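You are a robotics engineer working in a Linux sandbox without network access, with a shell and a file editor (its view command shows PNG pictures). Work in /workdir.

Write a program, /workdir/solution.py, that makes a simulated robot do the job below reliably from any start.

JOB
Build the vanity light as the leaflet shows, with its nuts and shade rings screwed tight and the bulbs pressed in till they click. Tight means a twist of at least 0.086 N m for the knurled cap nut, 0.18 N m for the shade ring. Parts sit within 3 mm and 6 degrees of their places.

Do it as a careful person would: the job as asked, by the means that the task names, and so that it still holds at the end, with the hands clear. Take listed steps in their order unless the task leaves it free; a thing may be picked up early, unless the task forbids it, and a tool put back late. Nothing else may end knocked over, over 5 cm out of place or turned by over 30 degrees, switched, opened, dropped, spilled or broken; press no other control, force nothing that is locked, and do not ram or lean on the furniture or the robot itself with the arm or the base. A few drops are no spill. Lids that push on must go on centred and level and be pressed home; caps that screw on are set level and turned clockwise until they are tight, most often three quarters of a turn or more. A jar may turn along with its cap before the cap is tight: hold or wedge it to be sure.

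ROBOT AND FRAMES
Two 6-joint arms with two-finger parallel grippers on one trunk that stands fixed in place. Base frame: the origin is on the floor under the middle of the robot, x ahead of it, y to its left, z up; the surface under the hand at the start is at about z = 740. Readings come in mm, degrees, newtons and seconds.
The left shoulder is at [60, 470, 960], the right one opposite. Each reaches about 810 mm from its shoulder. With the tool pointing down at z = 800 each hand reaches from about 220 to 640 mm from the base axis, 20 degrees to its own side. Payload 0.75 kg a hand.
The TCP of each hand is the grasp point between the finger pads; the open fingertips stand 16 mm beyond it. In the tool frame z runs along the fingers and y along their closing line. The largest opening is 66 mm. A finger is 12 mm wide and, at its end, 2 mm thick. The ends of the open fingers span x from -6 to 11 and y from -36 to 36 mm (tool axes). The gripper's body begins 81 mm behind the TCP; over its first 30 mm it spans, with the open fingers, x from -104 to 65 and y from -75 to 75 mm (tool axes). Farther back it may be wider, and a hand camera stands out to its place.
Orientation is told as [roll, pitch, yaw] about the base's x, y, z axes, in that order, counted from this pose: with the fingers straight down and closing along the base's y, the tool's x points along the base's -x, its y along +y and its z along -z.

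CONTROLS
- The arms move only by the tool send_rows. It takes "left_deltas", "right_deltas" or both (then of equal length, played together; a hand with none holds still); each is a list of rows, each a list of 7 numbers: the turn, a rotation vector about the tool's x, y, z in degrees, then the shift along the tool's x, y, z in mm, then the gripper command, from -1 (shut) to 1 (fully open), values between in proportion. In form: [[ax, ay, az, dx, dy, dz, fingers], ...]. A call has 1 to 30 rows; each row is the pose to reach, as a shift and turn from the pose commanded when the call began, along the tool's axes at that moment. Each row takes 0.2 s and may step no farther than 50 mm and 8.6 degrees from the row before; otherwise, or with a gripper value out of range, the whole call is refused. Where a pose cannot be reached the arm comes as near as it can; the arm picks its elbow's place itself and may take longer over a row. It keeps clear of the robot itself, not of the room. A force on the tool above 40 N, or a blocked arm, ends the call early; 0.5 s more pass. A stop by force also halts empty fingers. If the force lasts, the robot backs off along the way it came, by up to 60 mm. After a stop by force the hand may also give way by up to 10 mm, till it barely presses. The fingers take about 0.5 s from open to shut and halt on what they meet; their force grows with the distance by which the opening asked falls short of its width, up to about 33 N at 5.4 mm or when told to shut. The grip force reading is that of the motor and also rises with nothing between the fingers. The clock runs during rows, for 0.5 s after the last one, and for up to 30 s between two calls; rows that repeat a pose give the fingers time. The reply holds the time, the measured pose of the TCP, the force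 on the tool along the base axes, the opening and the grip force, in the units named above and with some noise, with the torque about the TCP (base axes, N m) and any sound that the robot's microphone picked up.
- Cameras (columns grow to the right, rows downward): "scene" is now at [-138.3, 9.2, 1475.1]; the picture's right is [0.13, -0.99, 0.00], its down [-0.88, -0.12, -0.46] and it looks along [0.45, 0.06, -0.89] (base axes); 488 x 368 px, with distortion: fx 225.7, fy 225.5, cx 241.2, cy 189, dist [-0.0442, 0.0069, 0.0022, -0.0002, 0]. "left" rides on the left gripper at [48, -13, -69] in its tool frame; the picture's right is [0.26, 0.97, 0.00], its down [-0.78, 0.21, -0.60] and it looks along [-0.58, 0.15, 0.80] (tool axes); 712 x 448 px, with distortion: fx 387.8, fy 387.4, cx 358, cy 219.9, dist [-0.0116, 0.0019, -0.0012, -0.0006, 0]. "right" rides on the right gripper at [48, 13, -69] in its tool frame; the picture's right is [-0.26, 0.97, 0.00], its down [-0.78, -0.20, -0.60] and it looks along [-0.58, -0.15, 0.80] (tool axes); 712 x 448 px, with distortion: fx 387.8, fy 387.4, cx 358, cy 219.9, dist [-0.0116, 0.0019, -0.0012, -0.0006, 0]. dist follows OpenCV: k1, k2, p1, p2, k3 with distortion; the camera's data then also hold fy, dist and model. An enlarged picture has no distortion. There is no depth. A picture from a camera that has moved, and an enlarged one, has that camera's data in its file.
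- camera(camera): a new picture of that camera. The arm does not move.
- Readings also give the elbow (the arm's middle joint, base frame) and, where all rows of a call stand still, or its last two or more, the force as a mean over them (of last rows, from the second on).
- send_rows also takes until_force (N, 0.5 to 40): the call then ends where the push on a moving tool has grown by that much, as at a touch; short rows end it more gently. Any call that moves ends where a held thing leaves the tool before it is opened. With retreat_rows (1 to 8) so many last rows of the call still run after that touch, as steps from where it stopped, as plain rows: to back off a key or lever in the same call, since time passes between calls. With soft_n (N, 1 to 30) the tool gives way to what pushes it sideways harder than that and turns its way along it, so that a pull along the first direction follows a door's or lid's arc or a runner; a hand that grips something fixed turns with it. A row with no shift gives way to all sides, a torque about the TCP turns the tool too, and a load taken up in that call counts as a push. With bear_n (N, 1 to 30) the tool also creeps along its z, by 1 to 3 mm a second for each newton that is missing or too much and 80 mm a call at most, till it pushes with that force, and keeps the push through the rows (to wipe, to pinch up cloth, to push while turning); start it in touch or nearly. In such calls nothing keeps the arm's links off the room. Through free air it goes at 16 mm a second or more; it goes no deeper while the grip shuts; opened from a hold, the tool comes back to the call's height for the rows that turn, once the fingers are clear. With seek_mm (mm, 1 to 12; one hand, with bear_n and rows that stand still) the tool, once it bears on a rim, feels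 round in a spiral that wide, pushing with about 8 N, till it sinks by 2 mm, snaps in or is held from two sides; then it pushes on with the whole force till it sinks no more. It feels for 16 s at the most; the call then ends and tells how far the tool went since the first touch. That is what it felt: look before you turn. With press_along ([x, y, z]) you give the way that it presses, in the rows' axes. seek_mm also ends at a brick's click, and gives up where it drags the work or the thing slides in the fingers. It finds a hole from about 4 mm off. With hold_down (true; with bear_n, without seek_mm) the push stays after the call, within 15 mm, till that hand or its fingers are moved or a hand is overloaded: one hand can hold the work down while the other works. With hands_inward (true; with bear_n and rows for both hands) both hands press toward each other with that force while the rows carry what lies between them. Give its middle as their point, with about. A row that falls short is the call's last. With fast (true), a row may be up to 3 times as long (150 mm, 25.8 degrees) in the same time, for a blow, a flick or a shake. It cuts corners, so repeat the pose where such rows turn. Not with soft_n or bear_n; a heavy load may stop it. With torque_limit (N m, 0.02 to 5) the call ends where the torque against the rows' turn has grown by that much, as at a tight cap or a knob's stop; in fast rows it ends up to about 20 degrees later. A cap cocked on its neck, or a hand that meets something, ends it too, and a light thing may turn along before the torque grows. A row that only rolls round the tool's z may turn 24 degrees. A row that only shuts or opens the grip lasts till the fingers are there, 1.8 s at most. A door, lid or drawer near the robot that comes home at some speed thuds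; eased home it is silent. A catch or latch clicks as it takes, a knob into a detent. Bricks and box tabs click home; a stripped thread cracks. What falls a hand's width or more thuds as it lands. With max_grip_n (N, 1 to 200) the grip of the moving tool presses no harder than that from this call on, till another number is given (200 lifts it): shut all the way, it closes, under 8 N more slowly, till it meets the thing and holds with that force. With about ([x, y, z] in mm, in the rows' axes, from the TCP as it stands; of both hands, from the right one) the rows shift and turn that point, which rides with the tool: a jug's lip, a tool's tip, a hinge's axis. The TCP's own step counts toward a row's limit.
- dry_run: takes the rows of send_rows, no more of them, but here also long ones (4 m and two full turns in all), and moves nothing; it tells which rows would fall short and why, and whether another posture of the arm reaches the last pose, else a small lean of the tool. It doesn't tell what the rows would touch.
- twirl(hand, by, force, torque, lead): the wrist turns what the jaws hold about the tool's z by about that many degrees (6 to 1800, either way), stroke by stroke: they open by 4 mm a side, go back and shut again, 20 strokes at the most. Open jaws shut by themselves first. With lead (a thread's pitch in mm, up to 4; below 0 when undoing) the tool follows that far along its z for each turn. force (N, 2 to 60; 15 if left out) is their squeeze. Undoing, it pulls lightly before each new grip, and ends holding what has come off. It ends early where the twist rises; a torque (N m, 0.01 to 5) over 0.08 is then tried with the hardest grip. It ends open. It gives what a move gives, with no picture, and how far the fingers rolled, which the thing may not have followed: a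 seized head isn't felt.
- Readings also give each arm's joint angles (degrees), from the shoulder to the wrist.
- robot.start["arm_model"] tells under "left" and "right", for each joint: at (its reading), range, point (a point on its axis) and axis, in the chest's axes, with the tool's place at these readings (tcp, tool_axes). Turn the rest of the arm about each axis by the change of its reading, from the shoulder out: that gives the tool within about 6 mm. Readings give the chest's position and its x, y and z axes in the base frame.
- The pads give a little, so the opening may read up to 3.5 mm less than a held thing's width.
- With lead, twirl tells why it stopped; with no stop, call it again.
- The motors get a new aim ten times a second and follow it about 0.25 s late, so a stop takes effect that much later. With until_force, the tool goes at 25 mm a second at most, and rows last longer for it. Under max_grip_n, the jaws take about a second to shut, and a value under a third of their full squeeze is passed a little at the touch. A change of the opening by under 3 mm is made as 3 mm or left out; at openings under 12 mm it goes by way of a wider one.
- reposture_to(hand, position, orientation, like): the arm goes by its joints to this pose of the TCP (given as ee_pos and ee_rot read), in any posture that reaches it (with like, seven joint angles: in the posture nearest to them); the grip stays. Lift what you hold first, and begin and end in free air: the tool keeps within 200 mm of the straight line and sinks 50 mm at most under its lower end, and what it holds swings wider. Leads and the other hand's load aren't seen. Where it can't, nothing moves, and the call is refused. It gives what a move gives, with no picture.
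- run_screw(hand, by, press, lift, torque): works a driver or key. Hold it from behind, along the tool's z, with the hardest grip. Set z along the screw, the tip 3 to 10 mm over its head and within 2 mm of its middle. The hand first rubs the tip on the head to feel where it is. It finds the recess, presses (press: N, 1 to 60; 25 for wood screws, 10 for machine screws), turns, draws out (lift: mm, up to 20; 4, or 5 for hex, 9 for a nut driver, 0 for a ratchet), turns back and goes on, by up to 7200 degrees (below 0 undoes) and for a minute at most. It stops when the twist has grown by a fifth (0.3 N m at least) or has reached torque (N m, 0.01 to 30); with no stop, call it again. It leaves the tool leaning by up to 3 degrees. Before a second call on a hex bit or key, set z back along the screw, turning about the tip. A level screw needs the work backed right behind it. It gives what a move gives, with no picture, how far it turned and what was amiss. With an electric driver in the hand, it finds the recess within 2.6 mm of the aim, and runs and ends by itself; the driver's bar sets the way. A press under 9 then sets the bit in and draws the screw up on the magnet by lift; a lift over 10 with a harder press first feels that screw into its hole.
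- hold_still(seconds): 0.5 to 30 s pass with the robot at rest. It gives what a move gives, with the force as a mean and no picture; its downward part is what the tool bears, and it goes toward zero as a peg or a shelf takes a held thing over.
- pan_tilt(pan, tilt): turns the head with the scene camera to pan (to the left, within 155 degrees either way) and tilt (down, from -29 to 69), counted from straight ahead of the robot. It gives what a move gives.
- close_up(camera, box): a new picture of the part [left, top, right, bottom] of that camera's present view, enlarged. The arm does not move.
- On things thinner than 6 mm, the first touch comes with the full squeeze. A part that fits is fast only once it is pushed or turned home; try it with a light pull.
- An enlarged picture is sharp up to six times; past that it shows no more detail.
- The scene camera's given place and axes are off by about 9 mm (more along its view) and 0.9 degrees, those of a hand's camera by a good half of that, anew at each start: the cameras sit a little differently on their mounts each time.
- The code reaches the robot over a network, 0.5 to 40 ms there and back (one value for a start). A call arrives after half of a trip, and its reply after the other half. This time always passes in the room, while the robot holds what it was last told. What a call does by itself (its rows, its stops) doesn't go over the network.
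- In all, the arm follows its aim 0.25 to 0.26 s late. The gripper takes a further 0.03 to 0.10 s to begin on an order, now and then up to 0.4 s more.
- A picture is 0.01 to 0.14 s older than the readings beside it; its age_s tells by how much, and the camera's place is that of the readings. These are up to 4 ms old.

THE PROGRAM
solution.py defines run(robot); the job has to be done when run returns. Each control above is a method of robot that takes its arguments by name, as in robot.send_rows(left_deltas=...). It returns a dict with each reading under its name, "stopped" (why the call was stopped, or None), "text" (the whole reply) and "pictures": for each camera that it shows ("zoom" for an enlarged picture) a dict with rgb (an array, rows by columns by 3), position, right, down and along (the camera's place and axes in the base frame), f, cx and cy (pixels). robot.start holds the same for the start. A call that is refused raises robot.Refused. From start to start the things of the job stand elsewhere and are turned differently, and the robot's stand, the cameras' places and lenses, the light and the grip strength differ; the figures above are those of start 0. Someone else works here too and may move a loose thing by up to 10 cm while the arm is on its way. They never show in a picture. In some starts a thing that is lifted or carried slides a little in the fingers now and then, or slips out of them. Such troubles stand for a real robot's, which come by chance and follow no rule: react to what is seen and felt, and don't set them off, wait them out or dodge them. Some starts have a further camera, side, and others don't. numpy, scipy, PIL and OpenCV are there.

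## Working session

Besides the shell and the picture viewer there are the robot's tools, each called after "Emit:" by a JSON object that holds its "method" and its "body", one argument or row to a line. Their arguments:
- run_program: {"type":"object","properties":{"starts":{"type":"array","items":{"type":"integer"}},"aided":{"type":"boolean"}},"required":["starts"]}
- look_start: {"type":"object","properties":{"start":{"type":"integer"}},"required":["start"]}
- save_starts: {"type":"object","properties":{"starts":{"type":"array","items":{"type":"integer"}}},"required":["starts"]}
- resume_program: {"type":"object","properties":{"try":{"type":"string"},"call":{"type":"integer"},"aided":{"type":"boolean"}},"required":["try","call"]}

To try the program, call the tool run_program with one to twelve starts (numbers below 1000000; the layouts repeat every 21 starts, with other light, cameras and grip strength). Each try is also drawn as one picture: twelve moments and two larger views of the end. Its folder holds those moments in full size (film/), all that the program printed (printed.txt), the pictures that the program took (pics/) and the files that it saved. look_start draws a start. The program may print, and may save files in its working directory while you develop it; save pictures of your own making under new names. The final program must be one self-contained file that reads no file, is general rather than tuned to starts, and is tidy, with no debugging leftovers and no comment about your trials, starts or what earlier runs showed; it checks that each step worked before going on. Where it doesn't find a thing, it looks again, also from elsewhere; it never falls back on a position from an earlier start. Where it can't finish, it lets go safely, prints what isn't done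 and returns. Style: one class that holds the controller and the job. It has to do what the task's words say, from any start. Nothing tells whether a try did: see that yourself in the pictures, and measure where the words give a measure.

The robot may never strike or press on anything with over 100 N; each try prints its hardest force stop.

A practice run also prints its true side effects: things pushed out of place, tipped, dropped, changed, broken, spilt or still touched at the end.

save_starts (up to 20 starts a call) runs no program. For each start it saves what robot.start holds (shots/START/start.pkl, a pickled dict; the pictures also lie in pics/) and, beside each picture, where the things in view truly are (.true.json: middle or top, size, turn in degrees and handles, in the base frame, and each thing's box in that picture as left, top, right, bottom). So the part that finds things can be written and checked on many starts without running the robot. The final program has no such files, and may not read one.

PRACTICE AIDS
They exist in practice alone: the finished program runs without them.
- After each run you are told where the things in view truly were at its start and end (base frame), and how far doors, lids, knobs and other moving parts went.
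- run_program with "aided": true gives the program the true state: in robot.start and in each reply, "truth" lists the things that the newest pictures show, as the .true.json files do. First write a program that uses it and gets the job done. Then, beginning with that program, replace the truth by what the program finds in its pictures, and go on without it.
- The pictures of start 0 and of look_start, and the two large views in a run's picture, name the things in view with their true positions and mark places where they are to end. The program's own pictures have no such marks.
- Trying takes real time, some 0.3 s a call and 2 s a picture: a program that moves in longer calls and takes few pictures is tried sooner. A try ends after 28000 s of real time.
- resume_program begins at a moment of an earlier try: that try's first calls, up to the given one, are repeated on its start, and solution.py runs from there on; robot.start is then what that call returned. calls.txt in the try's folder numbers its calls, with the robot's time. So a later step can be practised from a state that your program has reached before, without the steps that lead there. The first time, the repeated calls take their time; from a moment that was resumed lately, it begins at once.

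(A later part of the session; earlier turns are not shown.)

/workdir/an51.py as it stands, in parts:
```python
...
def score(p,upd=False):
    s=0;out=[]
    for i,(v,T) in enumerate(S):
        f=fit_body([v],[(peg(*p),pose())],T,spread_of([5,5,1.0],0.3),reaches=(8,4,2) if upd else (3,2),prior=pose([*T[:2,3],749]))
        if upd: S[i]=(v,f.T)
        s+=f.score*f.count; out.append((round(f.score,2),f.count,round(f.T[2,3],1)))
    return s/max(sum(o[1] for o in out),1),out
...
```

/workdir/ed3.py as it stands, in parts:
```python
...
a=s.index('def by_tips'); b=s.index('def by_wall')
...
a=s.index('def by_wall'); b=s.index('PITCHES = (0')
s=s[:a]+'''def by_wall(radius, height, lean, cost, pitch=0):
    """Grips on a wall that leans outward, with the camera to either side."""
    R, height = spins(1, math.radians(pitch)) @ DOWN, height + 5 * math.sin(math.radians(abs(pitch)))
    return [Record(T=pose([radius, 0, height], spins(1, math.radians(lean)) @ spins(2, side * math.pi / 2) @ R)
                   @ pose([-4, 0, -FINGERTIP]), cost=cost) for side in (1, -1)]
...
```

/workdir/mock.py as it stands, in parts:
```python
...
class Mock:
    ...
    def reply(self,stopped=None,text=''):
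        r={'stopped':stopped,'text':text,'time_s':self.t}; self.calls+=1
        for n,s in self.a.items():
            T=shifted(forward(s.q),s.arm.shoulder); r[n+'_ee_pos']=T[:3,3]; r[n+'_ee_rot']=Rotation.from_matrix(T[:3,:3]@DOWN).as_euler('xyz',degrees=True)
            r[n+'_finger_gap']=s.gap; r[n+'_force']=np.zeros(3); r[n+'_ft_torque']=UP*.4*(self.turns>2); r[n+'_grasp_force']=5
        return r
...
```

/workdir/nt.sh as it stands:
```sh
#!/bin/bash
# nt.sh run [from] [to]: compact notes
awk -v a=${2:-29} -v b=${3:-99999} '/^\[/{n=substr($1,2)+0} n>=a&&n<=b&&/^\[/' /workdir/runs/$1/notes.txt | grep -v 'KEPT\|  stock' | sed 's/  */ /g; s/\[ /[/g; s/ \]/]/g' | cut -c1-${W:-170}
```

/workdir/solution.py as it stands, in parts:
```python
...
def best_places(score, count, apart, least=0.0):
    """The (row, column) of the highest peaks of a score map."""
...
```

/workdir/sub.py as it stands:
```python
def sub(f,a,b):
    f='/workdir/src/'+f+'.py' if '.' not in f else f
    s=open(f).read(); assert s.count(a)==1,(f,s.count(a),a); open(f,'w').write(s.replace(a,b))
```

Emit:
{"method": "run_program", "body": {
  "starts": [174,182,188,190,191,194,196,200,201,204,205,206],
  "aided": true
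}}

```text
start 174: the program ran to its end; ended at 941 s after 666 calls; force stops 1, the hardest at 40 N; side effects: none; picture: runs/031_start174/film.png
truly, at the start (base frame, mm): lamp cover bar middle [377.0, 200.0, 760.0], turned -90.0 degrees; socket cup middle [321.0, -96.0, 755.0], turned 14.0 degrees; shade gasket middle [623.0, 405.0, 759.0], turned 90.0 degrees; frosted dish shade middle [362.0, 670.0, 766.0], turned -92.0 degrees; socket cup middle [366.0, -192.0, 758.0], turned 62.0 degrees; shade gasket middle [623.0, 325.0, 759.0], turned 90.0 degrees; frosted dish shade middle [646.0, 535.0, 766.0], turned -116.0 degrees; socket cup middle [470.0, -90.0, 758.0], turned 90.0 degrees; shade gasket middle [623.0, 245.0, 759.0], turned 90.0 degrees; frosted dish shade middle [619.0, -150.0, 766.0], turned -155.0 degrees; knurled cap nut middle [494.0, -150.0, 759.0], turned -32.0 degrees; shade ring middle [606.0, 150.0, 759.0], turned 79.0 degrees; push-in bulb middle [652.0, 668.0, 767.0], turned 106.0 degrees; shade ring middle [673.0, 71.0, 759.0], turned 57.0 degrees; push-in bulb middle [517.0, 725.0, 759.0], turned 25.0 degrees; shade ring middle [596.0, 33.0, 759.0], turned -154.0 degrees
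truly, at the end (base frame, mm): lamp cover bar middle [490.0, 201.0, 776.0], turned -90.0 degrees; socket cup middle [491.0, 60.0, 796.0], turned 61.0 degrees; shade gasket middle [492.0, 60.0, 807.0], turned 69.0 degrees; frosted dish shade middle [492.0, 201.0, 826.0], turned -161.0 degrees; shade gasket middle [492.0, 340.0, 807.0], turned 66.0 degrees; frosted dish shade middle [492.0, 341.0, 826.0], turned -140.0 degrees; socket cup middle [492.0, 340.0, 796.0], turned 140.0 degrees; shade gasket middle [492.0, 200.0, 807.0], turned 121.0 degrees; frosted dish shade middle [492.0, 60.0, 826.0], turned -164.0 degrees; knurled cap nut middle [491.0, 270.0, 796.0], turned 10.0 degrees; knurled cap nut middle [491.0, 130.0, 796.0], turned -152.0 degrees; shade ring middle [491.0, 200.0, 823.0], turned 107.0 degrees; push-in bulb middle [492.0, 340.0, 854.0], turned -93.0 degrees; shade ring middle [491.0, 60.0, 823.0], turned 78.0 degrees; push-in bulb middle [491.0, 60.0, 854.0], turned 79.0 degrees; shade ring middle [492.0, 340.0, 823.0], turned 133.0 degrees
The vanity light is built.

start 182: the program ran to its end; ended at 881 s after 629 calls; force stops 0; side effects: none; picture: runs/031_start182/film.png
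truly, at the start (base frame, mm): lamp cover bar middle [336.0, 241.0, 760.0], turned -86.0 degrees; socket cup middle [291.0, -24.0, 758.0], turned 50.0 degrees; shade gasket middle [573.0, 455.0, 759.0], turned 90.0 degrees; frosted dish shade middle [574.0, 754.0, 762.0], turned -81.0 degrees; socket cup middle [370.0, -177.0, 758.0], turned -170.0 degrees; shade gasket middle [573.0, 375.0, 759.0], turned 90.0 degrees; frosted dish shade middle [510.0, 598.0, 766.0], turned 84.0 degrees; socket cup middle [406.0, -36.0, 758.0], turned -20.0 degrees; shade gasket middle [573.0, 295.0, 759.0], turned 90.0 degrees; frosted dish shade middle [597.0, -81.0, 766.0], turned -79.0 degrees; knurled cap nut middle [486.0, -74.0, 759.0], turned -100.0 degrees; knurled cap nut middle [316.0, -196.0, 759.0], turned 5.0 degrees; shade ring middle [612.0, 225.0, 759.0], turned 141.0 degrees; push-in bulb middle [320.0, 734.0, 763.0], turned 100.0 degrees; shade ring middle [564.0, 154.0, 759.0], turned 179.0 degrees; push-in bulb middle [453.0, 771.0, 759.0], turned 25.0 degrees
truly, at the end (base frame, mm): lamp cover bar middle [438.0, 252.0, 776.0], turned -89.0 degrees; socket cup middle [438.0, 252.0, 796.0], turned 90.0 degrees; frosted dish shade middle [438.0, 111.0, 826.0], turned -140.0 degrees; frosted dish shade middle [437.0, 251.0, 826.0], turned 90.0 degrees; frosted dish shade middle [437.0, 392.0, 826.0], turned -136.0 degrees; knurled cap nut middle [436.0, 322.0, 796.0], turned -81.0 degrees; shade ring middle [439.0, 112.0, 823.0], turned 110.0 degrees; push-in bulb middle [436.0, 392.0, 854.0], turned 56.0 degrees; shade ring middle [436.0, 392.0, 823.0], turned 58.0 degrees; push-in bulb middle [437.0, 252.0, 854.0], turned -2.0 degrees; shade ring middle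 [437.0, 252.0, 823.0], turned -178.0 degrees; push-in bulb middle [439.0, 112.0, 854.0], turned 89.0 degrees; lamp backplate middle [437.0, 252.0, 789.0], turned -89.0 degrees; lamp parts board middle [455.0, 250.0, 751.0], turned -90.0 degrees; blue t-shirt middle [633.0, -355.0, 772.0], its own corners (two of the hem, then the upper outer ends) [[554.0, -360.0, 741.0], [626.0, -352.0, 741.0], [683.0, -454.0, 741.0], [578.0, -279.0, 741.0]], the middle of its top edge [717.0, -378.0, 745.0], 21% lying open
The vanity light is built.

start 188: the program ran to its end; ended at 977 s after 686 calls; force stops 0; side effects: none; picture: runs/031_start188/film.png
truly, at the start (base frame, mm): lamp cover bar middle [327.0, 50.0, 760.0], turned -90.0 degrees; socket cup middle [310.0, -244.0, 758.0], turned 42.0 degrees; shade gasket middle [573.0, 255.0, 759.0], turned 90.0 degrees; frosted dish shade middle [370.0, 375.0, 766.0], turned 90.0 degrees; socket cup middle [304.0, -352.0, 758.0], turned -54.0 degrees; shade gasket middle [573.0, 175.0, 759.0], turned 90.0 degrees; frosted dish shade middle [570.0, 375.0, 766.0], turned 167.0 degrees; socket cup middle [420.0, -240.0, 758.0], turned 90.0 degrees; shade gasket middle [573.0, 95.0, 759.0], turned 90.0 degrees; frosted dish shade middle [590.0, -343.0, 766.0], turned 155.0 degrees; knurled cap nut middle [466.0, -328.0, 759.0], turned 146.0 degrees; knurled cap nut middle [646.0, -228.0, 750.0], turned 159.0 degrees; shade ring middle [550.0, 23.0, 759.0], turned 55.0 degrees; push-in bulb middle [291.0, 486.0, 767.0], turned 159.0 degrees; shade ring middle [547.0, -125.0, 759.0], turned 114.0 degrees; push-in bulb middle [337.0, 628.0, 759.0], turned 170.0 degrees
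truly, at the end (base frame, mm): lamp cover bar middle [443.0, 55.0, 776.0], turned -90.0 degrees; socket cup middle [442.0, 54.0, 796.0], turned -67.0 degrees; shade gasket middle [442.0, 194.0, 807.0], turned 61.0 degrees; frosted dish shade middle [442.0, 196.0, 826.0], turned -42.0 degrees; shade gasket middle [442.0, 54.0, 807.0], turned 55.0 degrees; frosted dish shade middle [443.0, 54.0, 826.0], turned 124.0 degrees; socket cup middle [443.0, -86.0, 796.0], turned 63.0 degrees; shade gasket middle [442.0, -86.0, 807.0], turned -37.0 degrees; frosted dish shade middle [442.0, -86.0, 826.0], turned -171.0 degrees; knurled cap nut middle [442.0, 125.0, 796.0], turned -118.0 degrees; shade ring middle [441.0, 195.0, 823.0], turned 156.0 degrees; push-in bulb middle [441.0, 195.0, 854.0], turned -127.0 degrees; shade ring middle [443.0, -85.0, 823.0], turned 136.0 degrees; push-in bulb middle [442.0, 55.0, 854.0], turned 102.0 degrees; shade ring middle [442.0, 55.0, 823.0], turned 53.0 degrees; push-in bulb middle [443.0, -85.0, 854.0], turned 120.0 degrees
The vanity light is built.

start 190: the program ran to its end; ended at 860 s after 611 calls; force stops 0; side effects: none; picture: runs/031_start190/film.png
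truly, at the start (base frame, mm): lamp cover bar middle [317.0, 131.0, 760.0], turned 97.0 degrees; socket cup middle [277.0, -142.0, 756.0], turned 46.0 degrees; shade gasket middle [573.0, 355.0, 759.0], turned 90.0 degrees; frosted dish shade middle [370.0, 475.0, 766.0], turned 90.0 degrees; socket cup middle [335.0, -279.0, 758.0], turned -61.0 degrees; frosted dish shade middle [540.0, 475.0, 766.0], turned 90.0 degrees; socket cup middle [442.0, -138.0, 758.0], turned 3.0 degrees; frosted dish shade middle [563.0, -179.0, 766.0], turned 90.0 degrees; knurled cap nut middle [438.0, -202.0, 759.0], turned -164.0 degrees; knurled cap nut middle [376.0, -393.0, 750.0], turned 64.0 degrees; push-in bulb middle [449.0, 687.0, 759.0], turned -31.0 degrees; push-in bulb middle [565.0, 743.0, 759.0], turned 90.0 degrees; shade ring middle [573.0, -55.0, 759.0], turned 90.0 degrees; push-in bulb middle [670.0, 434.0, 759.0], turned -66.0 degrees; lamp backplate middle [443.0, 150.0, 789.0], turned -90.0 degrees; lamp parts board middle [455.0, 150.0, 751.0], turned -90.0 degrees
truly, at the end (base frame, mm): lamp cover bar middle [439.0, 152.0, 776.0], turned 91.0 degrees; frosted dish shade middle [441.0, 151.0, 826.0], turned 151.0 degrees; frosted dish shade middle [438.0, 291.0, 826.0], turned 73.0 degrees; frosted dish shade middle [442.0, 10.0, 826.0], turned 126.0 degrees; push-in bulb middle [442.0, 11.0, 854.0], turned 132.0 degrees; shade ring middle [440.0, 151.0, 823.0], turned 109.0 degrees; push-in bulb middle [438.0, 291.0, 854.0], turned 21.0 degrees; shade ring middle [442.0, 11.0, 823.0], turned 67.0 degrees; push-in bulb middle [440.0, 151.0, 854.0], turned 130.0 degrees; blue t-shirt middle [633.0, -456.0, 772.0], its own corners (two of the hem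, then the upper outer ends) [[554.0, -460.0, 741.0], [626.0, -452.0, 741.0], [682.0, -554.0, 741.0], [578.0, -379.0, 741.0]], the middle of its top edge [717.0, -479.0, 745.0], 21% lying open; lamp backplate middle [440.0, 151.0, 789.0], turned -89.0 degrees; lamp parts board middle [455.0, 150.0, 751.0], turned -90.0 degrees
The vanity light is built.

start 191: the program ran to its end; ended at 908 s after 639 calls; force stops 0; side effects: none; picture: runs/031_start191/film.png
truly, at the start (base frame, mm): lamp cover bar middle [327.0, 200.0, 760.0], turned -90.0 degrees; socket cup middle [303.0, -111.0, 758.0], turned -87.0 degrees; shade gasket middle [573.0, 405.0, 759.0], turned 90.0 degrees; frosted dish shade middle [333.0, 561.0, 766.0], turned 20.0 degrees; socket cup middle [339.0, -220.0, 758.0], turned -110.0 degrees; shade gasket middle [573.0, 325.0, 759.0], turned 90.0 degrees; frosted dish shade middle [523.0, 530.0, 766.0], turned -95.0 degrees; socket cup middle [440.0, -105.0, 758.0], turned -63.0 degrees; shade gasket middle [573.0, 245.0, 759.0], turned 90.0 degrees; frosted dish shade middle [602.0, -143.0, 766.0], turned -45.0 degrees; knurled cap nut middle [420.0, -170.0, 759.0], turned 90.0 degrees; knurled cap nut middle [383.0, -161.0, 759.0], turned 90.0 degrees; shade ring middle [622.0, 148.0, 759.0], turned -177.0 degrees; push-in bulb middle [333.0, 771.0, 759.0], turned 140.0 degrees; shade ring middle [557.0, 87.0, 759.0], turned 174.0 degrees; push-in bulb middle [584.0, 730.0, 759.0], turned -58.0 degrees
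truly, at the end (base frame, mm): lamp cover bar middle [441.0, 201.0, 776.0], turned -90.0 degrees; socket cup middle [443.0, 340.0, 796.0], turned 163.0 degrees; frosted dish shade middle [442.0, 200.0, 826.0], turned 79.0 degrees; socket cup middle [441.0, 60.0, 796.0], turned 60.0 degrees; frosted dish shade middle [442.0, 59.0, 826.0], turned -137.0 degrees; socket cup middle [442.0, 200.0, 796.0], turned -23.0 degrees; frosted dish shade middle [443.0, 340.0, 826.0], turned 29.0 degrees; shade ring middle [441.0, 200.0, 823.0], turned 57.0 degrees; push-in bulb middle [441.0, 60.0, 854.0], turned 99.0 degrees; shade ring middle [442.0, 340.0, 823.0], turned 180.0 degrees; push-in bulb middle [442.0, 340.0, 854.0], turned 39.0 degrees; shade ring middle [441.0, 60.0, 823.0], turned -75.0 degrees; push-in bulb middle [441.0, 200.0, 854.0], turned 129.0 degrees; lamp backplate middle [441.0, 200.0, 789.0], turned -90.0 degrees; blue t-shirt middle [633.0, -405.0, 772.0], its own corners (two of the hem, then the upper outer ends) [[554.0, -410.0, 741.0], [626.0, -402.0, 741.0], [683.0, -504.0, 741.0], [578.0, -329.0, 741.0]], the middle of its top edge [717.0, -428.0, 745.0], 21% lying open; lamp parts board middle [455.0, 200.0, 751.0], turned -90.0 degrees
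The vanity light is built.

start 194: the program ran to its end; ended at 944 s after 663 calls; force stops 0; side effects: none; picture: runs/031_start194/film.png
truly, at the start (base frame, mm): lamp cover bar middle [327.0, 50.0, 760.0], turned -90.0 degrees; socket cup middle [344.0, -206.0, 758.0], turned -76.0 degrees; shade gasket middle [573.0, 255.0, 759.0], turned 90.0 degrees; frosted dish shade middle [370.0, 375.0, 766.0], turned 90.0 degrees; socket cup middle [356.0, -387.0, 758.0], turned -162.0 degrees; shade gasket middle [573.0, 175.0, 759.0], turned 90.0 degrees; frosted dish shade middle [559.0, 383.0, 766.0], turned 161.0 degrees; socket cup middle [424.0, -265.0, 758.0], turned -113.0 degrees; shade gasket middle [573.0, 95.0, 759.0], turned 90.0 degrees; frosted dish shade middle [562.0, -307.0, 766.0], turned 28.0 degrees; knurled cap nut middle [420.0, -320.0, 759.0], turned 90.0 degrees; knurled cap nut middle [276.0, -386.0, 750.0], turned 142.0 degrees; shade ring middle [548.0, -157.0, 759.0], turned 80.0 degrees; push-in bulb middle [342.0, 574.0, 759.0], turned -162.0 degrees; shade ring middle [611.0, -47.0, 759.0], turned 128.0 degrees; push-in bulb middle [512.0, 544.0, 763.0], turned 27.0 degrees
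truly, at the end (base frame, mm): lamp cover bar middle [432.0, 47.0, 776.0], turned -92.0 degrees; frosted dish shade middle [433.0, 46.0, 826.0], turned -37.0 degrees; shade gasket middle [428.0, -93.0, 807.0], turned -41.0 degrees; frosted dish shade middle [438.0, 187.0, 826.0], turned 134.0 degrees; shade gasket middle [433.0, 46.0, 807.0], turned 177.0 degrees; frosted dish shade middle [428.0, -95.0, 826.0], turned 61.0 degrees; knurled cap nut middle [430.0, -24.0, 796.0], turned -24.0 degrees; shade ring middle [428.0, -94.0, 823.0], turned 32.0 degrees; push-in bulb middle [437.0, 186.0, 854.0], turned -112.0 degrees; shade ring middle [437.0, 186.0, 823.0], turned 175.0 degrees; push-in bulb middle [433.0, 46.0, 854.0], turned -21.0 degrees; shade ring middle [433.0, 46.0, 823.0], turned -25.0 degrees; push-in bulb middle [428.0, -94.0, 854.0], turned 9.0 degrees; blue t-shirt middle [633.0, -556.0, 772.0], its own corners (two of the hem, then the upper outer ends) [[554.0, -560.0, 741.0], [626.0, -552.0, 741.0], [682.0, -654.0, 741.0], [578.0, -479.0, 741.0]], the middle of its top edge [717.0, -579.0, 745.0], 21% lying open
The vanity light is built.

start 196: the program ran to its end; ended at 917 s after 651 calls; force stops 0; side effects: none; picture: runs/031_start196/film.png
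truly, at the start (base frame, mm): lamp cover bar middle [327.0, 50.0, 760.0], turned -90.0 degrees; socket cup middle [330.0, -230.0, 758.0], turned 90.0 degrees; shade gasket middle [573.0, 255.0, 759.0], turned 90.0 degrees; frosted dish shade middle [370.0, 375.0, 766.0], turned 90.0 degrees; socket cup middle [340.0, -387.0, 758.0], turned 79.0 degrees; shade gasket middle [573.0, 175.0, 759.0], turned 90.0 degrees; frosted dish shade middle [540.0, 375.0, 766.0], turned 90.0 degrees; socket cup middle [420.0, -240.0, 758.0], turned 90.0 degrees; shade gasket middle [573.0, 95.0, 759.0], turned 90.0 degrees; frosted dish shade middle [562.0, -340.0, 766.0], turned -88.0 degrees; knurled cap nut middle [411.0, -304.0, 759.0], turned -1.0 degrees; knurled cap nut middle [261.0, -344.0, 750.0], turned -121.0 degrees; shade ring middle [545.0, -214.0, 759.0], turned 45.0 degrees; push-in bulb middle [272.0, 482.0, 763.0], turned -178.0 degrees; shade ring middle [584.0, -98.0, 759.0], turned 59.0 degrees; push-in bulb middle [696.0, 399.0, 759.0], turned -172.0 degrees
truly, at the end (base frame, mm): lamp cover bar middle [441.0, 51.0, 776.0], turned -90.0 degrees; socket cup middle [442.0, -89.0, 796.0], turned 100.0 degrees; shade gasket middle [439.0, 192.0, 807.0], turned 82.0 degrees; frosted dish shade middle [442.0, 53.0, 826.0], turned -36.0 degrees; socket cup middle [440.0, 192.0, 796.0], turned -100.0 degrees; shade gasket middle [443.0, -88.0, 807.0], turned 110.0 degrees; frosted dish shade middle [441.0, 192.0, 826.0], turned 75.0 degrees; socket cup middle [441.0, 51.0, 796.0], turned -131.0 degrees; shade gasket middle [441.0, 52.0, 807.0], turned 170.0 degrees; frosted dish shade middle [441.0, -89.0, 826.0], turned -61.0 degrees; shade ring middle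 [442.0, -88.0, 823.0], turned 44.0 degrees; push-in bulb middle [442.0, -88.0, 854.0], turned 133.0 degrees; shade ring middle [439.0, 192.0, 823.0], turned -12.0 degrees; push-in bulb middle [439.0, 192.0, 854.0], turned -176.0 degrees; shade ring middle [441.0, 52.0, 823.0], turned -167.0 degrees; push-in bulb middle [441.0, 52.0, 854.0], turned 152.0 degrees
The vanity light is built.

start 200: the program ran to its end; ended at 857 s after 584 calls; force stops 0; side effects: none; picture: runs/031_start200/film.png
truly, at the start (base frame, mm): lamp cover bar middle [327.0, 350.0, 760.0], turned -90.0 degrees; socket cup middle [349.0, -36.0, 758.0], turned 57.0 degrees; shade gasket middle [573.0, 555.0, 759.0], turned 90.0 degrees; frosted dish shade middle [370.0, 675.0, 766.0], turned 90.0 degrees; socket cup middle [363.0, -138.0, 754.0], turned 60.0 degrees; shade gasket middle [573.0, 475.0, 759.0], turned 90.0 degrees; frosted dish shade middle [540.0, 675.0, 766.0], turned 90.0 degrees; socket cup middle [420.0, 60.0, 758.0], turned 90.0 degrees; shade gasket middle [573.0, 395.0, 759.0], turned 90.0 degrees; frosted dish shade middle [642.0, 2.0, 763.0], turned 101.0 degrees; knurled cap nut middle [451.0, 9.0, 759.0], turned 25.0 degrees; knurled cap nut middle [324.0, 99.0, 759.0], turned -65.0 degrees; shade ring middle [573.0, 305.0, 759.0], turned 90.0 degrees; push-in bulb middle [489.0, 796.0, 772.0], turned 63.0 degrees; shade ring middle [607.0, 213.0, 759.0], turned 24.0 degrees; push-in bulb middle [302.0, 796.0, 768.0], turned 169.0 degrees
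truly, at the end (base frame, mm): lamp cover bar middle [439.0, 351.0, 776.0], turned -90.0 degrees; frosted dish shade middle [440.0, 352.0, 826.0], turned -49.0 degrees; frosted dish shade middle [441.0, 212.0, 826.0], turned 32.0 degrees; frosted dish shade middle [440.0, 490.0, 826.0], turned 82.0 degrees; push-in bulb middle [440.0, 211.0, 854.0], turned 26.0 degrees; push-in bulb middle [439.0, 351.0, 854.0], turned 31.0 degrees; shade ring middle [438.0, 491.0, 823.0], turned -179.0 degrees; push-in bulb middle [438.0, 491.0, 854.0], turned 90.0 degrees; lamp backplate middle [439.0, 351.0, 789.0], turned -90.0 degrees; lamp parts board middle [455.0, 350.0, 751.0], turned -90.0 degrees; blue t-shirt middle [633.0, -255.0, 772.0], its own corners (two of the hem, then the upper outer ends) [[554.0, -260.0, 741.0], [626.0, -252.0, 741.0], [682.0, -354.0, 741.0], [578.0, -179.0, 741.0]], the middle of its top edge [717.0, -278.0, 745.0], 21% lying open
The vanity light is built.

start 201: the program ran to its end; ended at 913 s after 652 calls; force stops 0; side effects: none; picture: runs/031_start201/film.png
truly, at the start (base frame, mm): lamp cover bar middle [327.0, 150.0, 760.0], turned -90.0 degrees; socket cup middle [622.0, -81.0, 758.0], turned 175.0 degrees; shade gasket middle [573.0, 355.0, 759.0], turned 90.0 degrees; frosted dish shade middle [326.0, 470.0, 766.0], turned -177.0 degrees; socket cup middle [280.0, -300.0, 757.0], turned 82.0 degrees; shade gasket middle [573.0, 275.0, 759.0], turned 90.0 degrees; frosted dish shade middle [540.0, 475.0, 766.0], turned 90.0 degrees; socket cup middle [404.0, -150.0, 758.0], turned -99.0 degrees; shade gasket middle [573.0, 195.0, 759.0], turned 90.0 degrees; frosted dish shade middle [545.0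, -185.0, 766.0], turned 90.0 degrees; knurled cap nut middle [456.0, -226.0, 759.0], turned 142.0 degrees; knurled cap nut middle [375.0, -238.0, 759.0], turned -86.0 degrees; shade ring middle [573.0, 105.0, 759.0], turned 90.0 degrees; push-in bulb middle [418.0, 655.0, 759.0], turned -142.0 degrees; shade ring middle [538.0, 1.0, 759.0], turned 95.0 degrees; push-in bulb middle [723.0, 495.0, 759.0], turned 76.0 degrees
truly, at the end (base frame, mm): lamp cover bar middle [438.0, 151.0, 776.0], turned -90.0 degrees; socket cup middle [440.0, 151.0, 796.0], turned -99.0 degrees; shade gasket middle [439.0, 150.0, 807.0], turned 74.0 degrees; frosted dish shade middle [439.0, 150.0, 826.0], turned -103.0 degrees; socket cup middle [439.0, 291.0, 796.0], turned -9.0 degrees; shade gasket middle [439.0, 291.0, 807.0], turned 115.0 degrees; frosted dish shade middle [439.0, 290.0, 826.0], turned 123.0 degrees; socket cup middle [440.0, 11.0, 796.0], turned -139.0 degrees; shade gasket middle [439.0, 11.0, 807.0], turned 61.0 degrees; frosted dish shade middle [439.0, 11.0, 826.0], turned 82.0 degrees; shade ring middle [439.0, 151.0, 823.0], turned 168.0 degrees; push-in bulb middle [439.0, 291.0, 854.0], turned -71.0 degrees; shade ring middle [439.0, 291.0, 823.0], turned -135.0 degrees; push-in bulb middle [439.0, 11.0, 854.0], turned 151.0 degrees; shade ring middle [439.0, 11.0, 823.0], turned 28.0 degrees; push-in bulb middle [439.0, 151.0, 854.0], turned 133.0 degrees
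The vanity light is built.

start 204: the program ran to its end; ended at 868 s after 616 calls; force stops 0; side effects: none; picture: runs/031_start204/film.png
truly, at the start (base frame, mm): lamp cover bar middle [327.0, 250.0, 760.0], turned -90.0 degrees; socket cup middle [292.0, -43.0, 758.0], turned 165.0 degrees; shade gasket middle [573.0, 455.0, 759.0], turned 90.0 degrees; frosted dish shade middle [370.0, 575.0, 766.0], turned 90.0 degrees; socket cup middle [379.0, -172.0, 758.0], turned -2.0 degrees; shade gasket middle [573.0, 375.0, 759.0], turned 90.0 degrees; frosted dish shade middle [527.0, 610.0, 766.0], turned 87.0 degrees; socket cup middle [467.0, -32.0, 758.0], turned 56.0 degrees; shade gasket middle [573.0, 295.0, 759.0], turned 90.0 degrees; frosted dish shade middle [606.0, -139.0, 766.0], turned 46.0 degrees; knurled cap nut middle [420.0, -120.0, 759.0], turned 90.0 degrees; knurled cap nut middle [445.0, -290.0, 750.0], turned -119.0 degrees; shade ring middle [563.0, 199.0, 759.0], turned -33.0 degrees; push-in bulb middle [443.0, 786.0, 759.0], turned -178.0 degrees; shade ring middle [573.0, 125.0, 759.0], turned 90.0 degrees; push-in bulb middle [282.0, 735.0, 763.0], turned -143.0 degrees
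truly, at the end (base frame, mm): lamp cover bar middle [442.0, 251.0, 776.0], turned -90.0 degrees; socket cup middle [442.0, 110.0, 796.0], turned -172.0 degrees; shade gasket middle [442.0, 250.0, 807.0], turned 68.0 degrees; frosted dish shade middle [441.0, 111.0, 826.0], turned 125.0 degrees; socket cup middle [443.0, 250.0, 796.0], turned 48.0 degrees; shade gasket middle [443.0, 110.0, 807.0], turned 62.0 degrees; frosted dish shade middle [442.0, 249.0, 826.0], turned 89.0 degrees; socket cup middle [443.0, 391.0, 796.0], turned -91.0 degrees; shade gasket middle [442.0, 389.0, 807.0], turned 111.0 degrees; frosted dish shade middle [441.0, 391.0, 826.0], turned 88.0 degrees; knurled cap nut middle [442.0, 320.0, 796.0], turned 71.0 degrees; knurled cap nut middle [442.0, 180.0, 796.0], turned -137.0 degrees; shade ring middle [443.0, 390.0, 823.0], turned 114.0 degrees; push-in bulb middle [443.0, 390.0, 854.0], turned -45.0 degrees; shade ring middle [442.0, 110.0, 823.0], turned -20.0 degrees; push-in bulb middle [442.0, 110.0, 854.0], turned 97.0 degrees
The vanity light is built.

start 205: the program ran to its end; ended at 913 s after 655 calls; force stops 0; side effects: none; picture: runs/031_start205/film.png
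truly, at the start (base frame, mm): lamp cover bar middle [327.0, 50.0, 760.0], turned -90.0 degrees; socket cup middle [366.0, -366.0, 758.0], turned 85.0 degrees; shade gasket middle [573.0, 255.0, 759.0], turned 90.0 degrees; frosted dish shade middle [370.0, 375.0, 766.0], turned 90.0 degrees; socket cup middle [477.0, -418.0, 758.0], turned 171.0 degrees; shade gasket middle [573.0, 175.0, 759.0], turned 90.0 degrees; frosted dish shade middle [540.0, 375.0, 766.0], turned 90.0 degrees; socket cup middle [473.0, -318.0, 758.0], turned -15.0 degrees; shade gasket middle [573.0, 95.0, 759.0], turned 90.0 degrees; frosted dish shade middle [623.0, -266.0, 766.0], turned -72.0 degrees; knurled cap nut middle [411.0, -297.0, 759.0], turned 167.0 degrees; knurled cap nut middle [546.0, -375.0, 759.0], turned -144.0 degrees; shade ring middle [712.0, 323.0, 750.0], turned 19.0 degrees; push-in bulb middle [341.0, 572.0, 759.0], turned 33.0 degrees; shade ring middle [594.0, -47.0, 759.0], turned 27.0 degrees; push-in bulb middle [414.0, 562.0, 759.0], turned -161.0 degrees
truly, at the end (base frame, mm): lamp cover bar middle [439.0, 53.0, 776.0], turned -90.0 degrees; frosted dish shade middle [440.0, 52.0, 826.0], turned -54.0 degrees; shade gasket middle [440.0, -88.0, 807.0], turned -1.0 degrees; frosted dish shade middle [439.0, 193.0, 826.0], turned 74.0 degrees; shade gasket middle [440.0, 51.0, 807.0], turned -141.0 degrees; frosted dish shade middle [439.0, -89.0, 826.0], turned -27.0 degrees; shade ring middle [439.0, 191.0, 823.0], turned 29.0 degrees; push-in bulb middle [440.0, -89.0, 854.0], turned -169.0 degrees; shade ring middle [440.0, -89.0, 823.0], turned 109.0 degrees; push-in bulb middle [439.0, 191.0, 854.0], turned -169.0 degrees; shade ring middle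 [439.0, 51.0, 823.0], turned 70.0 degrees; push-in bulb middle [439.0, 51.0, 854.0], turned -147.0 degrees; blue t-shirt middle [633.0, -556.0, 772.0], its own corners (two of the hem, then the upper outer ends) [[554.0, -560.0, 741.0], [626.0, -552.0, 741.0], [682.0, -654.0, 741.0], [578.0, -479.0, 741.0]], the middle of its top edge [717.0, -579.0, 745.0], 21% lying open
The vanity light is built.

start 206: the program ran to its end; ended at 951 s after 674 calls; force stops 0; side effects: none; picture: runs/031_start206/film.png
truly, at the start (base frame, mm): lamp cover bar middle [327.0, 200.0, 760.0], turned -90.0 degrees; socket cup middle [299.0, -124.0, 758.0], turned 13.0 degrees; shade gasket middle [573.0, 405.0, 759.0], turned 90.0 degrees; frosted dish shade middle [336.0, 518.0, 766.0], turned -83.0 degrees; socket cup middle [308.0, -219.0, 758.0], turned 96.0 degrees; shade gasket middle [573.0, 325.0, 759.0], turned 90.0 degrees; frosted dish shade middle [516.0, 541.0, 766.0], turned -180.0 degrees; socket cup middle [420.0, -90.0, 758.0], turned 90.0 degrees; shade gasket middle [573.0, 245.0, 759.0], turned 90.0 degrees; frosted dish shade middle [557.0, -208.0, 766.0], turned -8.0 degrees; knurled cap nut middle [421.0, -144.0, 759.0], turned -129.0 degrees; knurled cap nut middle [523.0, -10.0, 759.0], turned -83.0 degrees; shade ring middle [575.0, 72.0, 759.0], turned 90.0 degrees; push-in bulb middle [281.0, 608.0, 764.0], turned -82.0 degrees; shade ring middle [502.0, -64.0, 759.0], turned 87.0 degrees; push-in bulb middle [405.0, 727.0, 759.0], turned 35.0 degrees
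truly, at the end (base frame, mm): lamp cover bar middle [440.0, 202.0, 776.0], turned -91.0 degrees; frosted dish shade middle [439.0, 62.0, 826.0], turned 115.0 degrees; frosted dish shade middle [442.0, 202.0, 826.0], turned 76.0 degrees; socket cup middle [440.0, 201.0, 796.0], turned -121.0 degrees; frosted dish shade middle [443.0, 342.0, 826.0], turned 92.0 degrees; knurled cap nut middle [441.0, 271.0, 796.0], turned 74.0 degrees; shade ring middle [442.0, 341.0, 823.0], turned -165.0 degrees; push-in bulb middle [438.0, 61.0, 854.0], turned 124.0 degrees; shade ring middle [438.0, 61.0, 823.0], turned -36.0 degrees; push-in bulb middle [440.0, 201.0, 854.0], turned -142.0 degrees; shade ring middle [440.0, 201.0, 823.0], turned 169.0 degrees; push-in bulb middle [442.0, 341.0, 854.0], turned -48.0 degrees; lamp backplate middle [440.0, 201.0, 789.0], turned -91.0 degrees; blue t-shirt middle [633.0, -405.0, 772.0], its own corners (two of the hem, then the upper outer ends) [[554.0, -410.0, 741.0], [626.0, -402.0, 741.0], [683.0, -504.0, 741.0], [578.0, -329.0, 741.0]], the middle of its top edge [717.0, -428.0, 745.0], 21% lying open; lamp parts board middle [455.0, 200.0, 751.0], turned -90.0 degrees
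The vanity light is built.
```

```bash
cd /workdir; cat ck.py | head -30; python3 ck.py 031 | cut -c1-200; grep HITCH runs/031_*/notes.txt | sed 's/runs.031_start//; s/.notes.txt:/ /' | cut -c1-130; grep -h 'STOPPED.*force' runs/031_*/notes.txt | cut -c1-150
```

```text
"""ck.py run-prefix : last true state per slot"""
import sys,glob,pickle,numpy as np
WANT={'cover bar':([0],776),'cap nut':([-70,70],796),'socket cup':([-140,0,140],796),'gasket':([-140,0,140],807),'dish':([-140,0,140],826),'shade ring':([-140,0,140],823),'bulb':([-140,0,140],854)}
for d in sorted(glob.glob(f'/workdir/runs/{sys.argv[1]}*')):
    try: start,log=pickle.load(open(d+'/log.pkl','rb'))
    except Exception as e: print(d,e); continue
    state={}; bar=None
    for n,k,r,st in log:
        T=r.get('truth') or []
        b=[t for t in T if 'cover bar' in t['name']]
        if b: bar=np.array(b[0]['centre'])
        if bar is None: continue
        for t in T:
            for name,(ys,z) in WANT.items():
                if name in t['name'] and ('gasket' not in t['name'] or name=='gasket'):
                    c=np.array(t['centre'])
                    for y in ys:
                        if np.hypot(c[0]-bar[0],c[1]-bar[1]-y)<9 and c[2]>770: state[name,y]=(round(c[2]-z),t['tilt'])
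    bad=[(k,state.get((k,y))) for k,(ys,z) in WANT.items() for y in ys if state.get((k,y))!=(0,0)]
    print(d[-8:],bad or 'all 18 home')
start174 [('shade ring', None), ('bulb', None)]
start182 [('bulb', None)]
start188 [('bulb', None)]
start190 all 18 home
start191 all 18 home
start194 [('bulb', None)]
start196 [('shade ring', None), ('bulb', None)]
start200 [('shade ring', None), ('bulb', None)]
start201 [('bulb', None)]
start204 [('shade ring', None), ('bulb', None)]
start205 all 18 home
start206 [('bulb', None)]
182 [576 825.7] HITCH the bulb did not go onto its post
182 [580 829.1] HITCH the bulb lies otherwise in the fingers
188 [126 211.0] HITCH the nut is not tight yet
190 [111 171.3] HITCH the nut is not where it was
191 [456 642.8] HITCH the ring slipped out of the fingers
191 [466 656.6] HITCH the ring slipped out of the fingers
194 [108 165.8] HITCH the nut is not tight yet
194 [235 361.3] HITCH the fingers missed the cup
194 [237 363.6] HITCH the cup is not where it was
194 [309 447.1] HITCH the gasket slipped out of the fingers
194 [632 905.0] HITCH the bulb is not where it was
196 [198 314.7] HITCH the cup is not where it was
200 [174 289.5] HITCH the cup slipped out of the fingers
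200 [377 551.1] HITCH the shade lies otherwise in the fingers
200 [536 799.0] HITCH the bulb is not where it was
201 [53 70.4] HITCH the fingers missed the nut
201 [112 175.1] HITCH the nut is not where it was
201 [539 766.8] HITCH the hand did not get to its place
205 [223 343.7] HITCH the fingers missed the cup
205 [225 345.8] HITCH the cup is not where it was
205 [576 816.6] HITCH the bulb slipped out of the fingers
206 [120 187.8] HITCH the nut is not tight yet
[287 437.5] STOPPED send_rows stopped in row 1 (left hand): the force on the tool passed its limit at 40 N (the readings are from after the stop); the
```

View /workdir/runs/031_start188/film.png

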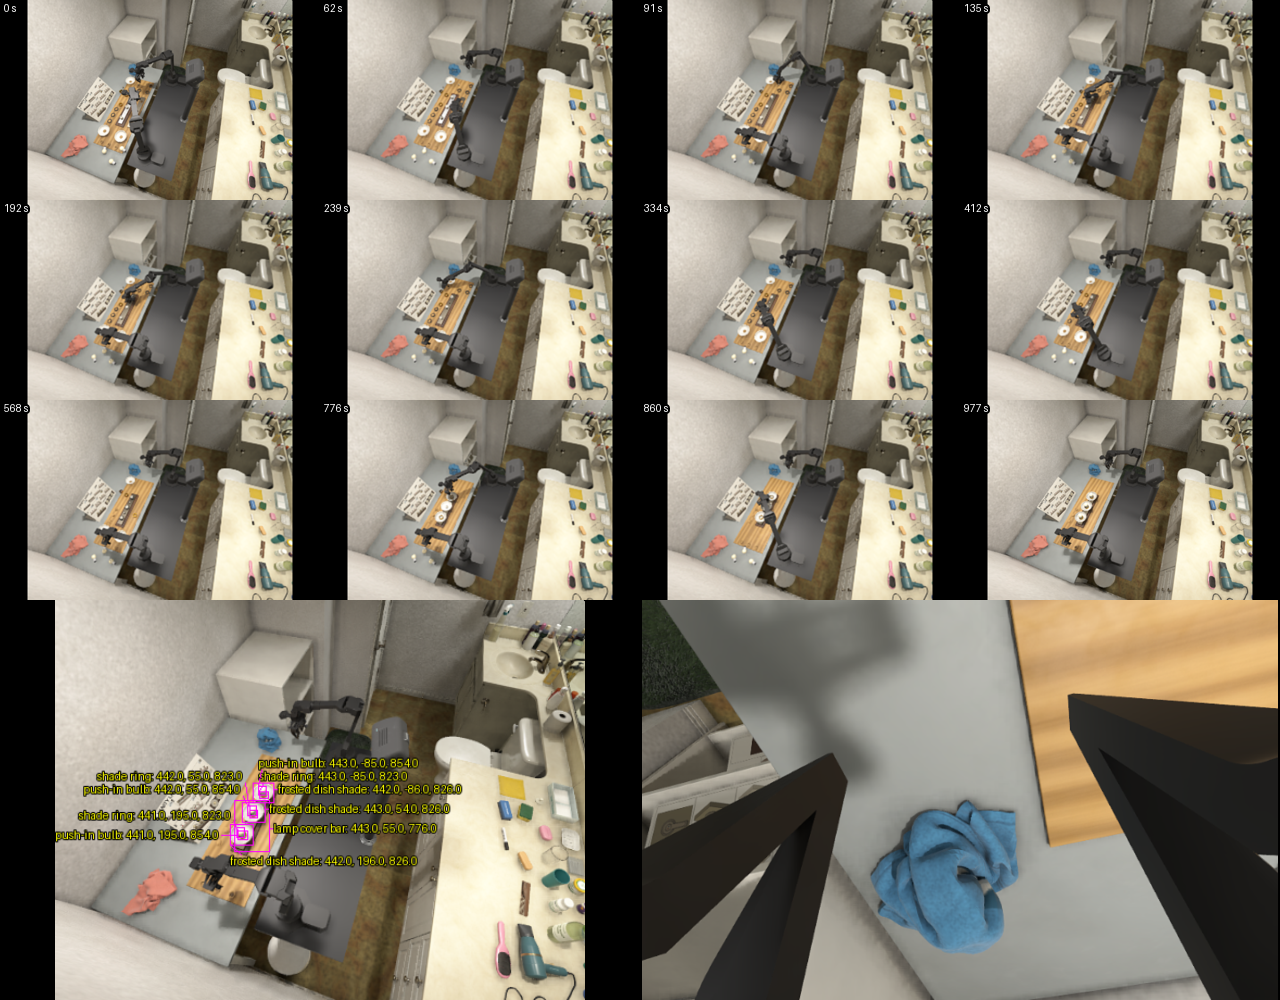

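```bash
cd /workdir; grep -h 'heard' runs/031_*/notes.txt | sed 's/.*heard/heard/' | cut -c1-60 | sort | uniq -c; W=150 ./nt.sh 031_start174 280 294 | grep -v UNSURE | head -22; echo; W=150 ./nt.sh 031_start201 45 60 | grep -v 'UNSURE\|calib' | head -14; echo; W=150 ./nt.sh 031_start201 530 545 | grep -v 'UNSURE\|calib' | head -14; echo; W=150 ./nt.sh 031_start182 566 592 | grep -v 'UNSURE\|settle' | head -24
```

```text
     36 heard: snap
[280 429.4] ease [-0.18 0.54 3.94] 49.5
[281 430.7] ease [-0.73 -0.05 7.54] 30.0
[282 431.9] ease [-0.71 0.1 10.65] 30.4
[283 433.1] DELIVER gasket cost 22.4 [374.77 103.1] lean 20 d 443 q456 [26. 36. -80.]
[285 435.5] fixture hidden
[286 436.6] put down [-0.29 -0.13 9.29 0.09 0.13 0.29]
[287 437.5] STOPPED send_rows stopped in row 1 (left hand): the force on the tool passed its limit at 40 N (the readings are from after the stop); the
[288 438.8] PICK gasket left cost 5.1 grip 1 [374.48 102.98 749.] lean 0 d 488 q456 [-3. 53. 0.] to 0.0
[292 442.3] calib 0.71 n138 chi 14 [2.37 -0.15 -2.94 0.31 -0.15 0.02] fixture [1.46 -0.44 0.14]
[292 442.3] part 0.80 0.80 n159 [1.75 0.44 3.22] axis [0.01 -0.01 1.] z 752.2
[293 444.0] settle [0.02 -0.45 -1.09 -0. -0.09 0.04]
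[294 445.0] gap 8.6 high 1.0

[45 59.8] PICK nut right cost 6.6 grip 8 [372.42 -241.73 749.04] lean 35 d 453 q456 [25. 69. -145.] to -70.0
[48 64.4] fixture hidden
[48 64.4] part 0.81 0.81 n56 [-3.51 7.18 0.24] axis [0. 0.02 1.] z 749.3
[49 66.4] settle [-2.2 0.21 0.4 0.18 0.21 0.13]
[50 67.2] settle [0.89 -0.02 -0.53 0.04 -0.51 -0.36]
[51 68.1] gap 0.0 high -0.1
[53 70.4] HITCH the fingers missed the nut
[53 70.4] PICK nut right cost 6.6 grip 8 [453.33 -231.19 749.22] lean 35 d 455 q456 [40. 55. -123.] to -70.0
[55 71.7] fixture hidden
[55 71.7] part 0.78 0.78 n58 [-4.54 10.18 -0.16] axis [0.01 0.01 1.] z 749.1
[56 74.0] settle [1.58 1.44 0.03 0.08 0.2 -0.06]
[57 74.9] gap 16.3 high -0.1
[58 76.2] DELIVER nut cost 4.0 -70.0 lean 35 d 547 q456 [3. 30. -11.]
[60 78.6] load 0.82 n48 [-1.21 0.13 -0.2 -0.79 1.13 0.57] at [4.11 0.12 20.1] gap 16.3

[530 755.5] lower to 70.0: 71.7 [-0.27 -140.33] [2.5, 3.3, 10.5]
[535 763.0] POST ring -140.0 left lean 3 d 588 q456 [2. 80. -160.]
[536 764.3] settle [-1.77 -2.98 4.56 -0.01 -0.03 -0.38]
[537 765.3] settle [-5.28 0.8 -2.15 0.84 0.91 -0.01]
[538 766.1] settle [-0.48 1.37 -10.15 0.86 -0.36 -0.07]
[539 766.8] settle [2.22 -3.37 10.65 -1.29 -1.22 -0.07]
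[539 766.8] HITCH the hand did not get to its place
[543 769.7] POST ring -140.0 left lean 3 d 588 q456 [2. 80. -160.]
[544 771.2] settle [0.87 -0.48 0.94 -0.09 0.12 -0.07]
[545 772.0] settle [-1.07 0.45 4.95 0.09 0.51 -0.12]

[567 806.2] gap 43.4 high 1.7
[568 807.5] DELIVER bulb cost 3.4 0.0 lean 37 d 523 q456 [-21. 96. 145.]
[570 812.8] load 0.76 n183 [0.08 -0.49 1.44 0.28 -1.05 -0.21] at [33.31 -1.9 50.98] gap 43.4
[570 812.8] calib 0.66 n304 chi 1 [0.1 -1.09 -0.5 -0.18 0.21 -0.17] fixture [0.04 -0.62 -0.19]
[574 817.1] lower to 74.0: 80.3 [0.66 -0.5] [-10.1, 4.5, 8.8]
[575 824.6] > send_rows the left tool went since the first touch: [-6.7, -5.2, -1.5]
[575 824.6] sought 80.0 [-7.42 -5.6]
[576 825.7] HITCH the bulb did not go onto its post
[576 825.7] DELIVER bulb cost 3.3 0.0 lean 36 d 521 q456 [-21. 95. 145.]
[580 829.1] load 0.75 n173 [8.43 -0.4 -8.39 0.4 13.43 -0.24] at [41.74 -2.3 42.59] gap 43.4
[580 829.1] HITCH the bulb lies otherwise in the fingers
[580 829.1] DELIVER bulb cost 5.4 0.0 lean 50 d 526 q456 [-32. 100. 141.]
[582 831.0] load 0.84 n173 [1.12 -0.25 -1.31 0.12 1.66 -0.25] at [42.86 -2.55 41.28] gap 43.4
[582 831.0] calib 0.64 n322 chi 2 [-0.05 0.75 0.82 -0.08 0.26 0.11] fixture [-0.04 0.47 0.07]
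[587 835.9] lower to 74.0: 71.5 [-0.28 -0.25] [-0.7, -0.4, 0.6]
[588 836.8] lower to 70.0: 70.3 [-0.57 -0.37] [-8.1, 2.6, 0.8]
[592 841.3] calib 0.69 n169 chi 1 [0.08 -0.62 -0.85 0.09 -0.1 0.03] fixture [0.21 -0.34 0.03]
[592 841.3] POST bulb 0.0 left lean 0 d 462 q456 [3. 67. 0.]
```

```bash
cd /workdir; cat tw.py | head -20; python3 tw.py 031 2>&1 | cut -c1-170 | head -40
```

```text
import sys,glob,re,numpy as np
out={'nut':[],'ring':[]}; free={'nut':[],'ring':[]}
for d in sorted(sum((glob.glob(f'/workdir/runs/{p}_*/notes.txt') for p in sys.argv[1:]),[])):
    cur=None; L=open(d).read().split('\n')
    for l in L+['POST end -25.]']:
        if 'POST' in l or 'PICK' in l or 'HITCH' in l:
            if cur and cur[1]:
                (free if 'not tight' in l else out)[cur[0]].append((d[14:26],cur[1]))
            cur=None
            m=re.search(r'POST (nut|ring).*-25\.\]',l)
            if m: cur=(m[1],[])
        m=re.search(r'twist (\S+)',l)
        if m and cur: cur[1].append(float(m[1]))
for k in out:
    print(k,len(out[k]),'peaks',sorted(round(max(t),2) for _,t in out[k]))
    for n,t in sorted(out[k],key=lambda x:max(x[1]))[:6]: print('   ',n,t)
    for n,t in free[k]: print('  free',n,'max %.2f mean %.2f n%d'%(max(t),np.mean(t),len(t)))
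nut 24 peaks [0.19, 0.19, 0.19, 0.2, 0.2, 0.21, 0.21, 0.21, 0.21, 0.21, 0.21, 0.22, 0.22, 0.22, 0.23, 0.23, 0.23, 0.24, 0.24, 0.26, 0.27, 0.28, 0.3, 0.3]
    031_start182 [-0.02, 0.19, 0.19]
    031_start204 [-0.01, 0.11, 0.17, 0.06, 0.1, 0.09, 0.13, 0.19, 0.19]
    031_start205 [-0.02, 0.031, 0.019, 0.019, 0.129, 0.179, 0.191]
    031_start196 [-0.009, 0.081, 0.1, 0.06, 0.101, 0.128, 0.199, 0.181]
    031_start201 [0.001, 0.169, 0.199]
    031_start201 [-0.028, 0.209, 0.182]
  free 031_start188 max 0.01 mean 0.01 n1
  free 031_start194 max 0.06 mean 0.03 n10
  free 031_start206 max 0.22 mean 0.11 n10
ring 36 peaks [0.32, 0.32, 0.33, 0.34, 0.34, 0.34, 0.34, 0.35, 0.35, 0.36, 0.36, 0.36, 0.36, 0.36, 0.37, 0.38, 0.38, 0.39, 0.39, 0.39, 0.4, 0.4, 0.4, 0.4, 0.41, 0.42, 0.4
    031_start201 [0.051, 0.223, 0.318, 0.289]
    031_start191 [0.0, 0.26, 0.31, 0.32]
    031_start188 [0.024, 0.012, 0.23, 0.319, 0.329]
    031_start174 [0.094, 0.315, 0.337]
    031_start194 [-0.01, 0.229, 0.34, 0.32]
    031_start191 [0.013, 0.332, 0.341]
```

```bash
cd /workdir; cat build.py; python3 - <<'E'
from sub import sub
sub('vision','def best_places(score, count, apart, least=0.0):','def best_places(score, count, apart):')
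sub('vision','if score[row, column] <= least:','if score[row, column] < -0.5:')
sub('work','''                hitches += 1
                if not isinstance''','''                print(f"At {self.reply['time_s']:.0f} s: {hitch}.")
                hitches += 1
                if not isinstance''')
E
python3 build.py final; head -30 solution.py; wc solution.py; awk '{ if (length>120) a++; if (length>140) b++; if (length>m) m=length } END {print a,b,m}' solution.py; grep -n 'dbg\|note(\|told(\|D6\|import' solution.py | head; python3 - <<'E'
import ast,re
src=open('/workdir/solution.py').read(); t=ast.parse(src)
names=[]
for n in ast.walk(t):
    if isinstance(n,(ast.FunctionDef,ast.ClassDef)): names.append(n.name)
for n in t.body:
    if isinstance(n,ast.Assign):
        for x in ast.walk(n.targets[0]):
            if isinstance(x,ast.Name): names.append(x.id)
print('unused',[n for n in names if len(re.findall(r'\b'+n+r'\b',src))<2])
for f in ast.walk(t):
    if isinstance(f,ast.FunctionDef):
        st={x.id for x in ast.walk(f) if isinstance(x,ast.Name) and isinstance(x.ctx,ast.Store)}|{a.arg for a in f.args.args}
        ld={x.id for x in ast.walk(f) if isinstance(x,ast.Name) and isinstance(x.ctx,ast.Load)}
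        if st-ld-{'_'}: print(f.name,st-ld-{'_'})
attrs={x.attr for x in ast.walk(t) if isinstance(x,ast.Attribute) and isinstance(x.ctx,ast.Load)}
kw={k.arg for x in ast.walk(t) if isinstance(x,ast.Call) and getattr(x.func,'id','')=='Record' for k in x.keywords}|{x.attr for x in ast.walk(t) if isinstance(x,ast.Attribute) and isinstance(x.ctx,ast.Store)}
print('fields never read',kw-attrs)
E
```

```text
"""python3 build.py [dev files...]: concatenates the parts into lib.py and solution.py. 'lib': only lib.py; 'final': no debug lines"""
import sys,os
parts=['vision','arms','things','job','look','survey','plan','work']
s=''.join(open(f'/workdir/src/{p}.py').read().rstrip('\n')+'\n' for p in parts if os.path.exists(f'/workdir/src/{p}.py'))
dbg="\n\nD6=np.array([1,1,1,57.3,57.3,57.3])\nVanityLight.note=lambda *a:None\n"
open('/workdir/lib.py','w').write(s+dbg)
if sys.argv[1:]==['final']:
    open('/workdir/solution.py','w').write(''.join(l for l in s.splitlines(True) if not l.rstrip().endswith('#dbg')))
elif sys.argv[1:]!=['lib']:
    open('/workdir/solution.py','w').write(s+dbg+''.join('\n\n'+open(f).read() for f in sys.argv[1:]))
import itertools
import math
import re
from types import SimpleNamespace as Record

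import cv2
import numpy as np
from scipy.spatial import ConvexHull
from scipy.spatial.transform import Rotation

cv2.setNumThreads(1)
UP = np.array([0.0, 0.0, 1.0])


# ---------------------------------------------------------------- poses (4 x 4, mm and radians)

def unit(v):
    v = np.asarray(v, float)
    return v / np.maximum(np.linalg.norm(v, axis=-1, keepdims=True), 1e-12)


def turn(rotvec):
    return cv2.Rodrigues(np.asarray(rotvec, float))[0]


def rotvec(R):
    return Rotation.from_matrix(R[:3, :3]).as_rotvec()


def pose(position=(0, 0, 0), R=None):
  2067  14822 115188 solution.py
77 7 146
1:import itertools
2:import math
3:import re
4:from types import SimpleNamespace as Record
6:import cv2
7:import numpy as np
8:from scipy.spatial import ConvexHull
9:from scipy.spatial.transform import Rotation
unused ['__init__']
lead {'self'}
find_mount {'self'}
viewpoint {'self'}
mount {'self'}
fields never read {None}
```

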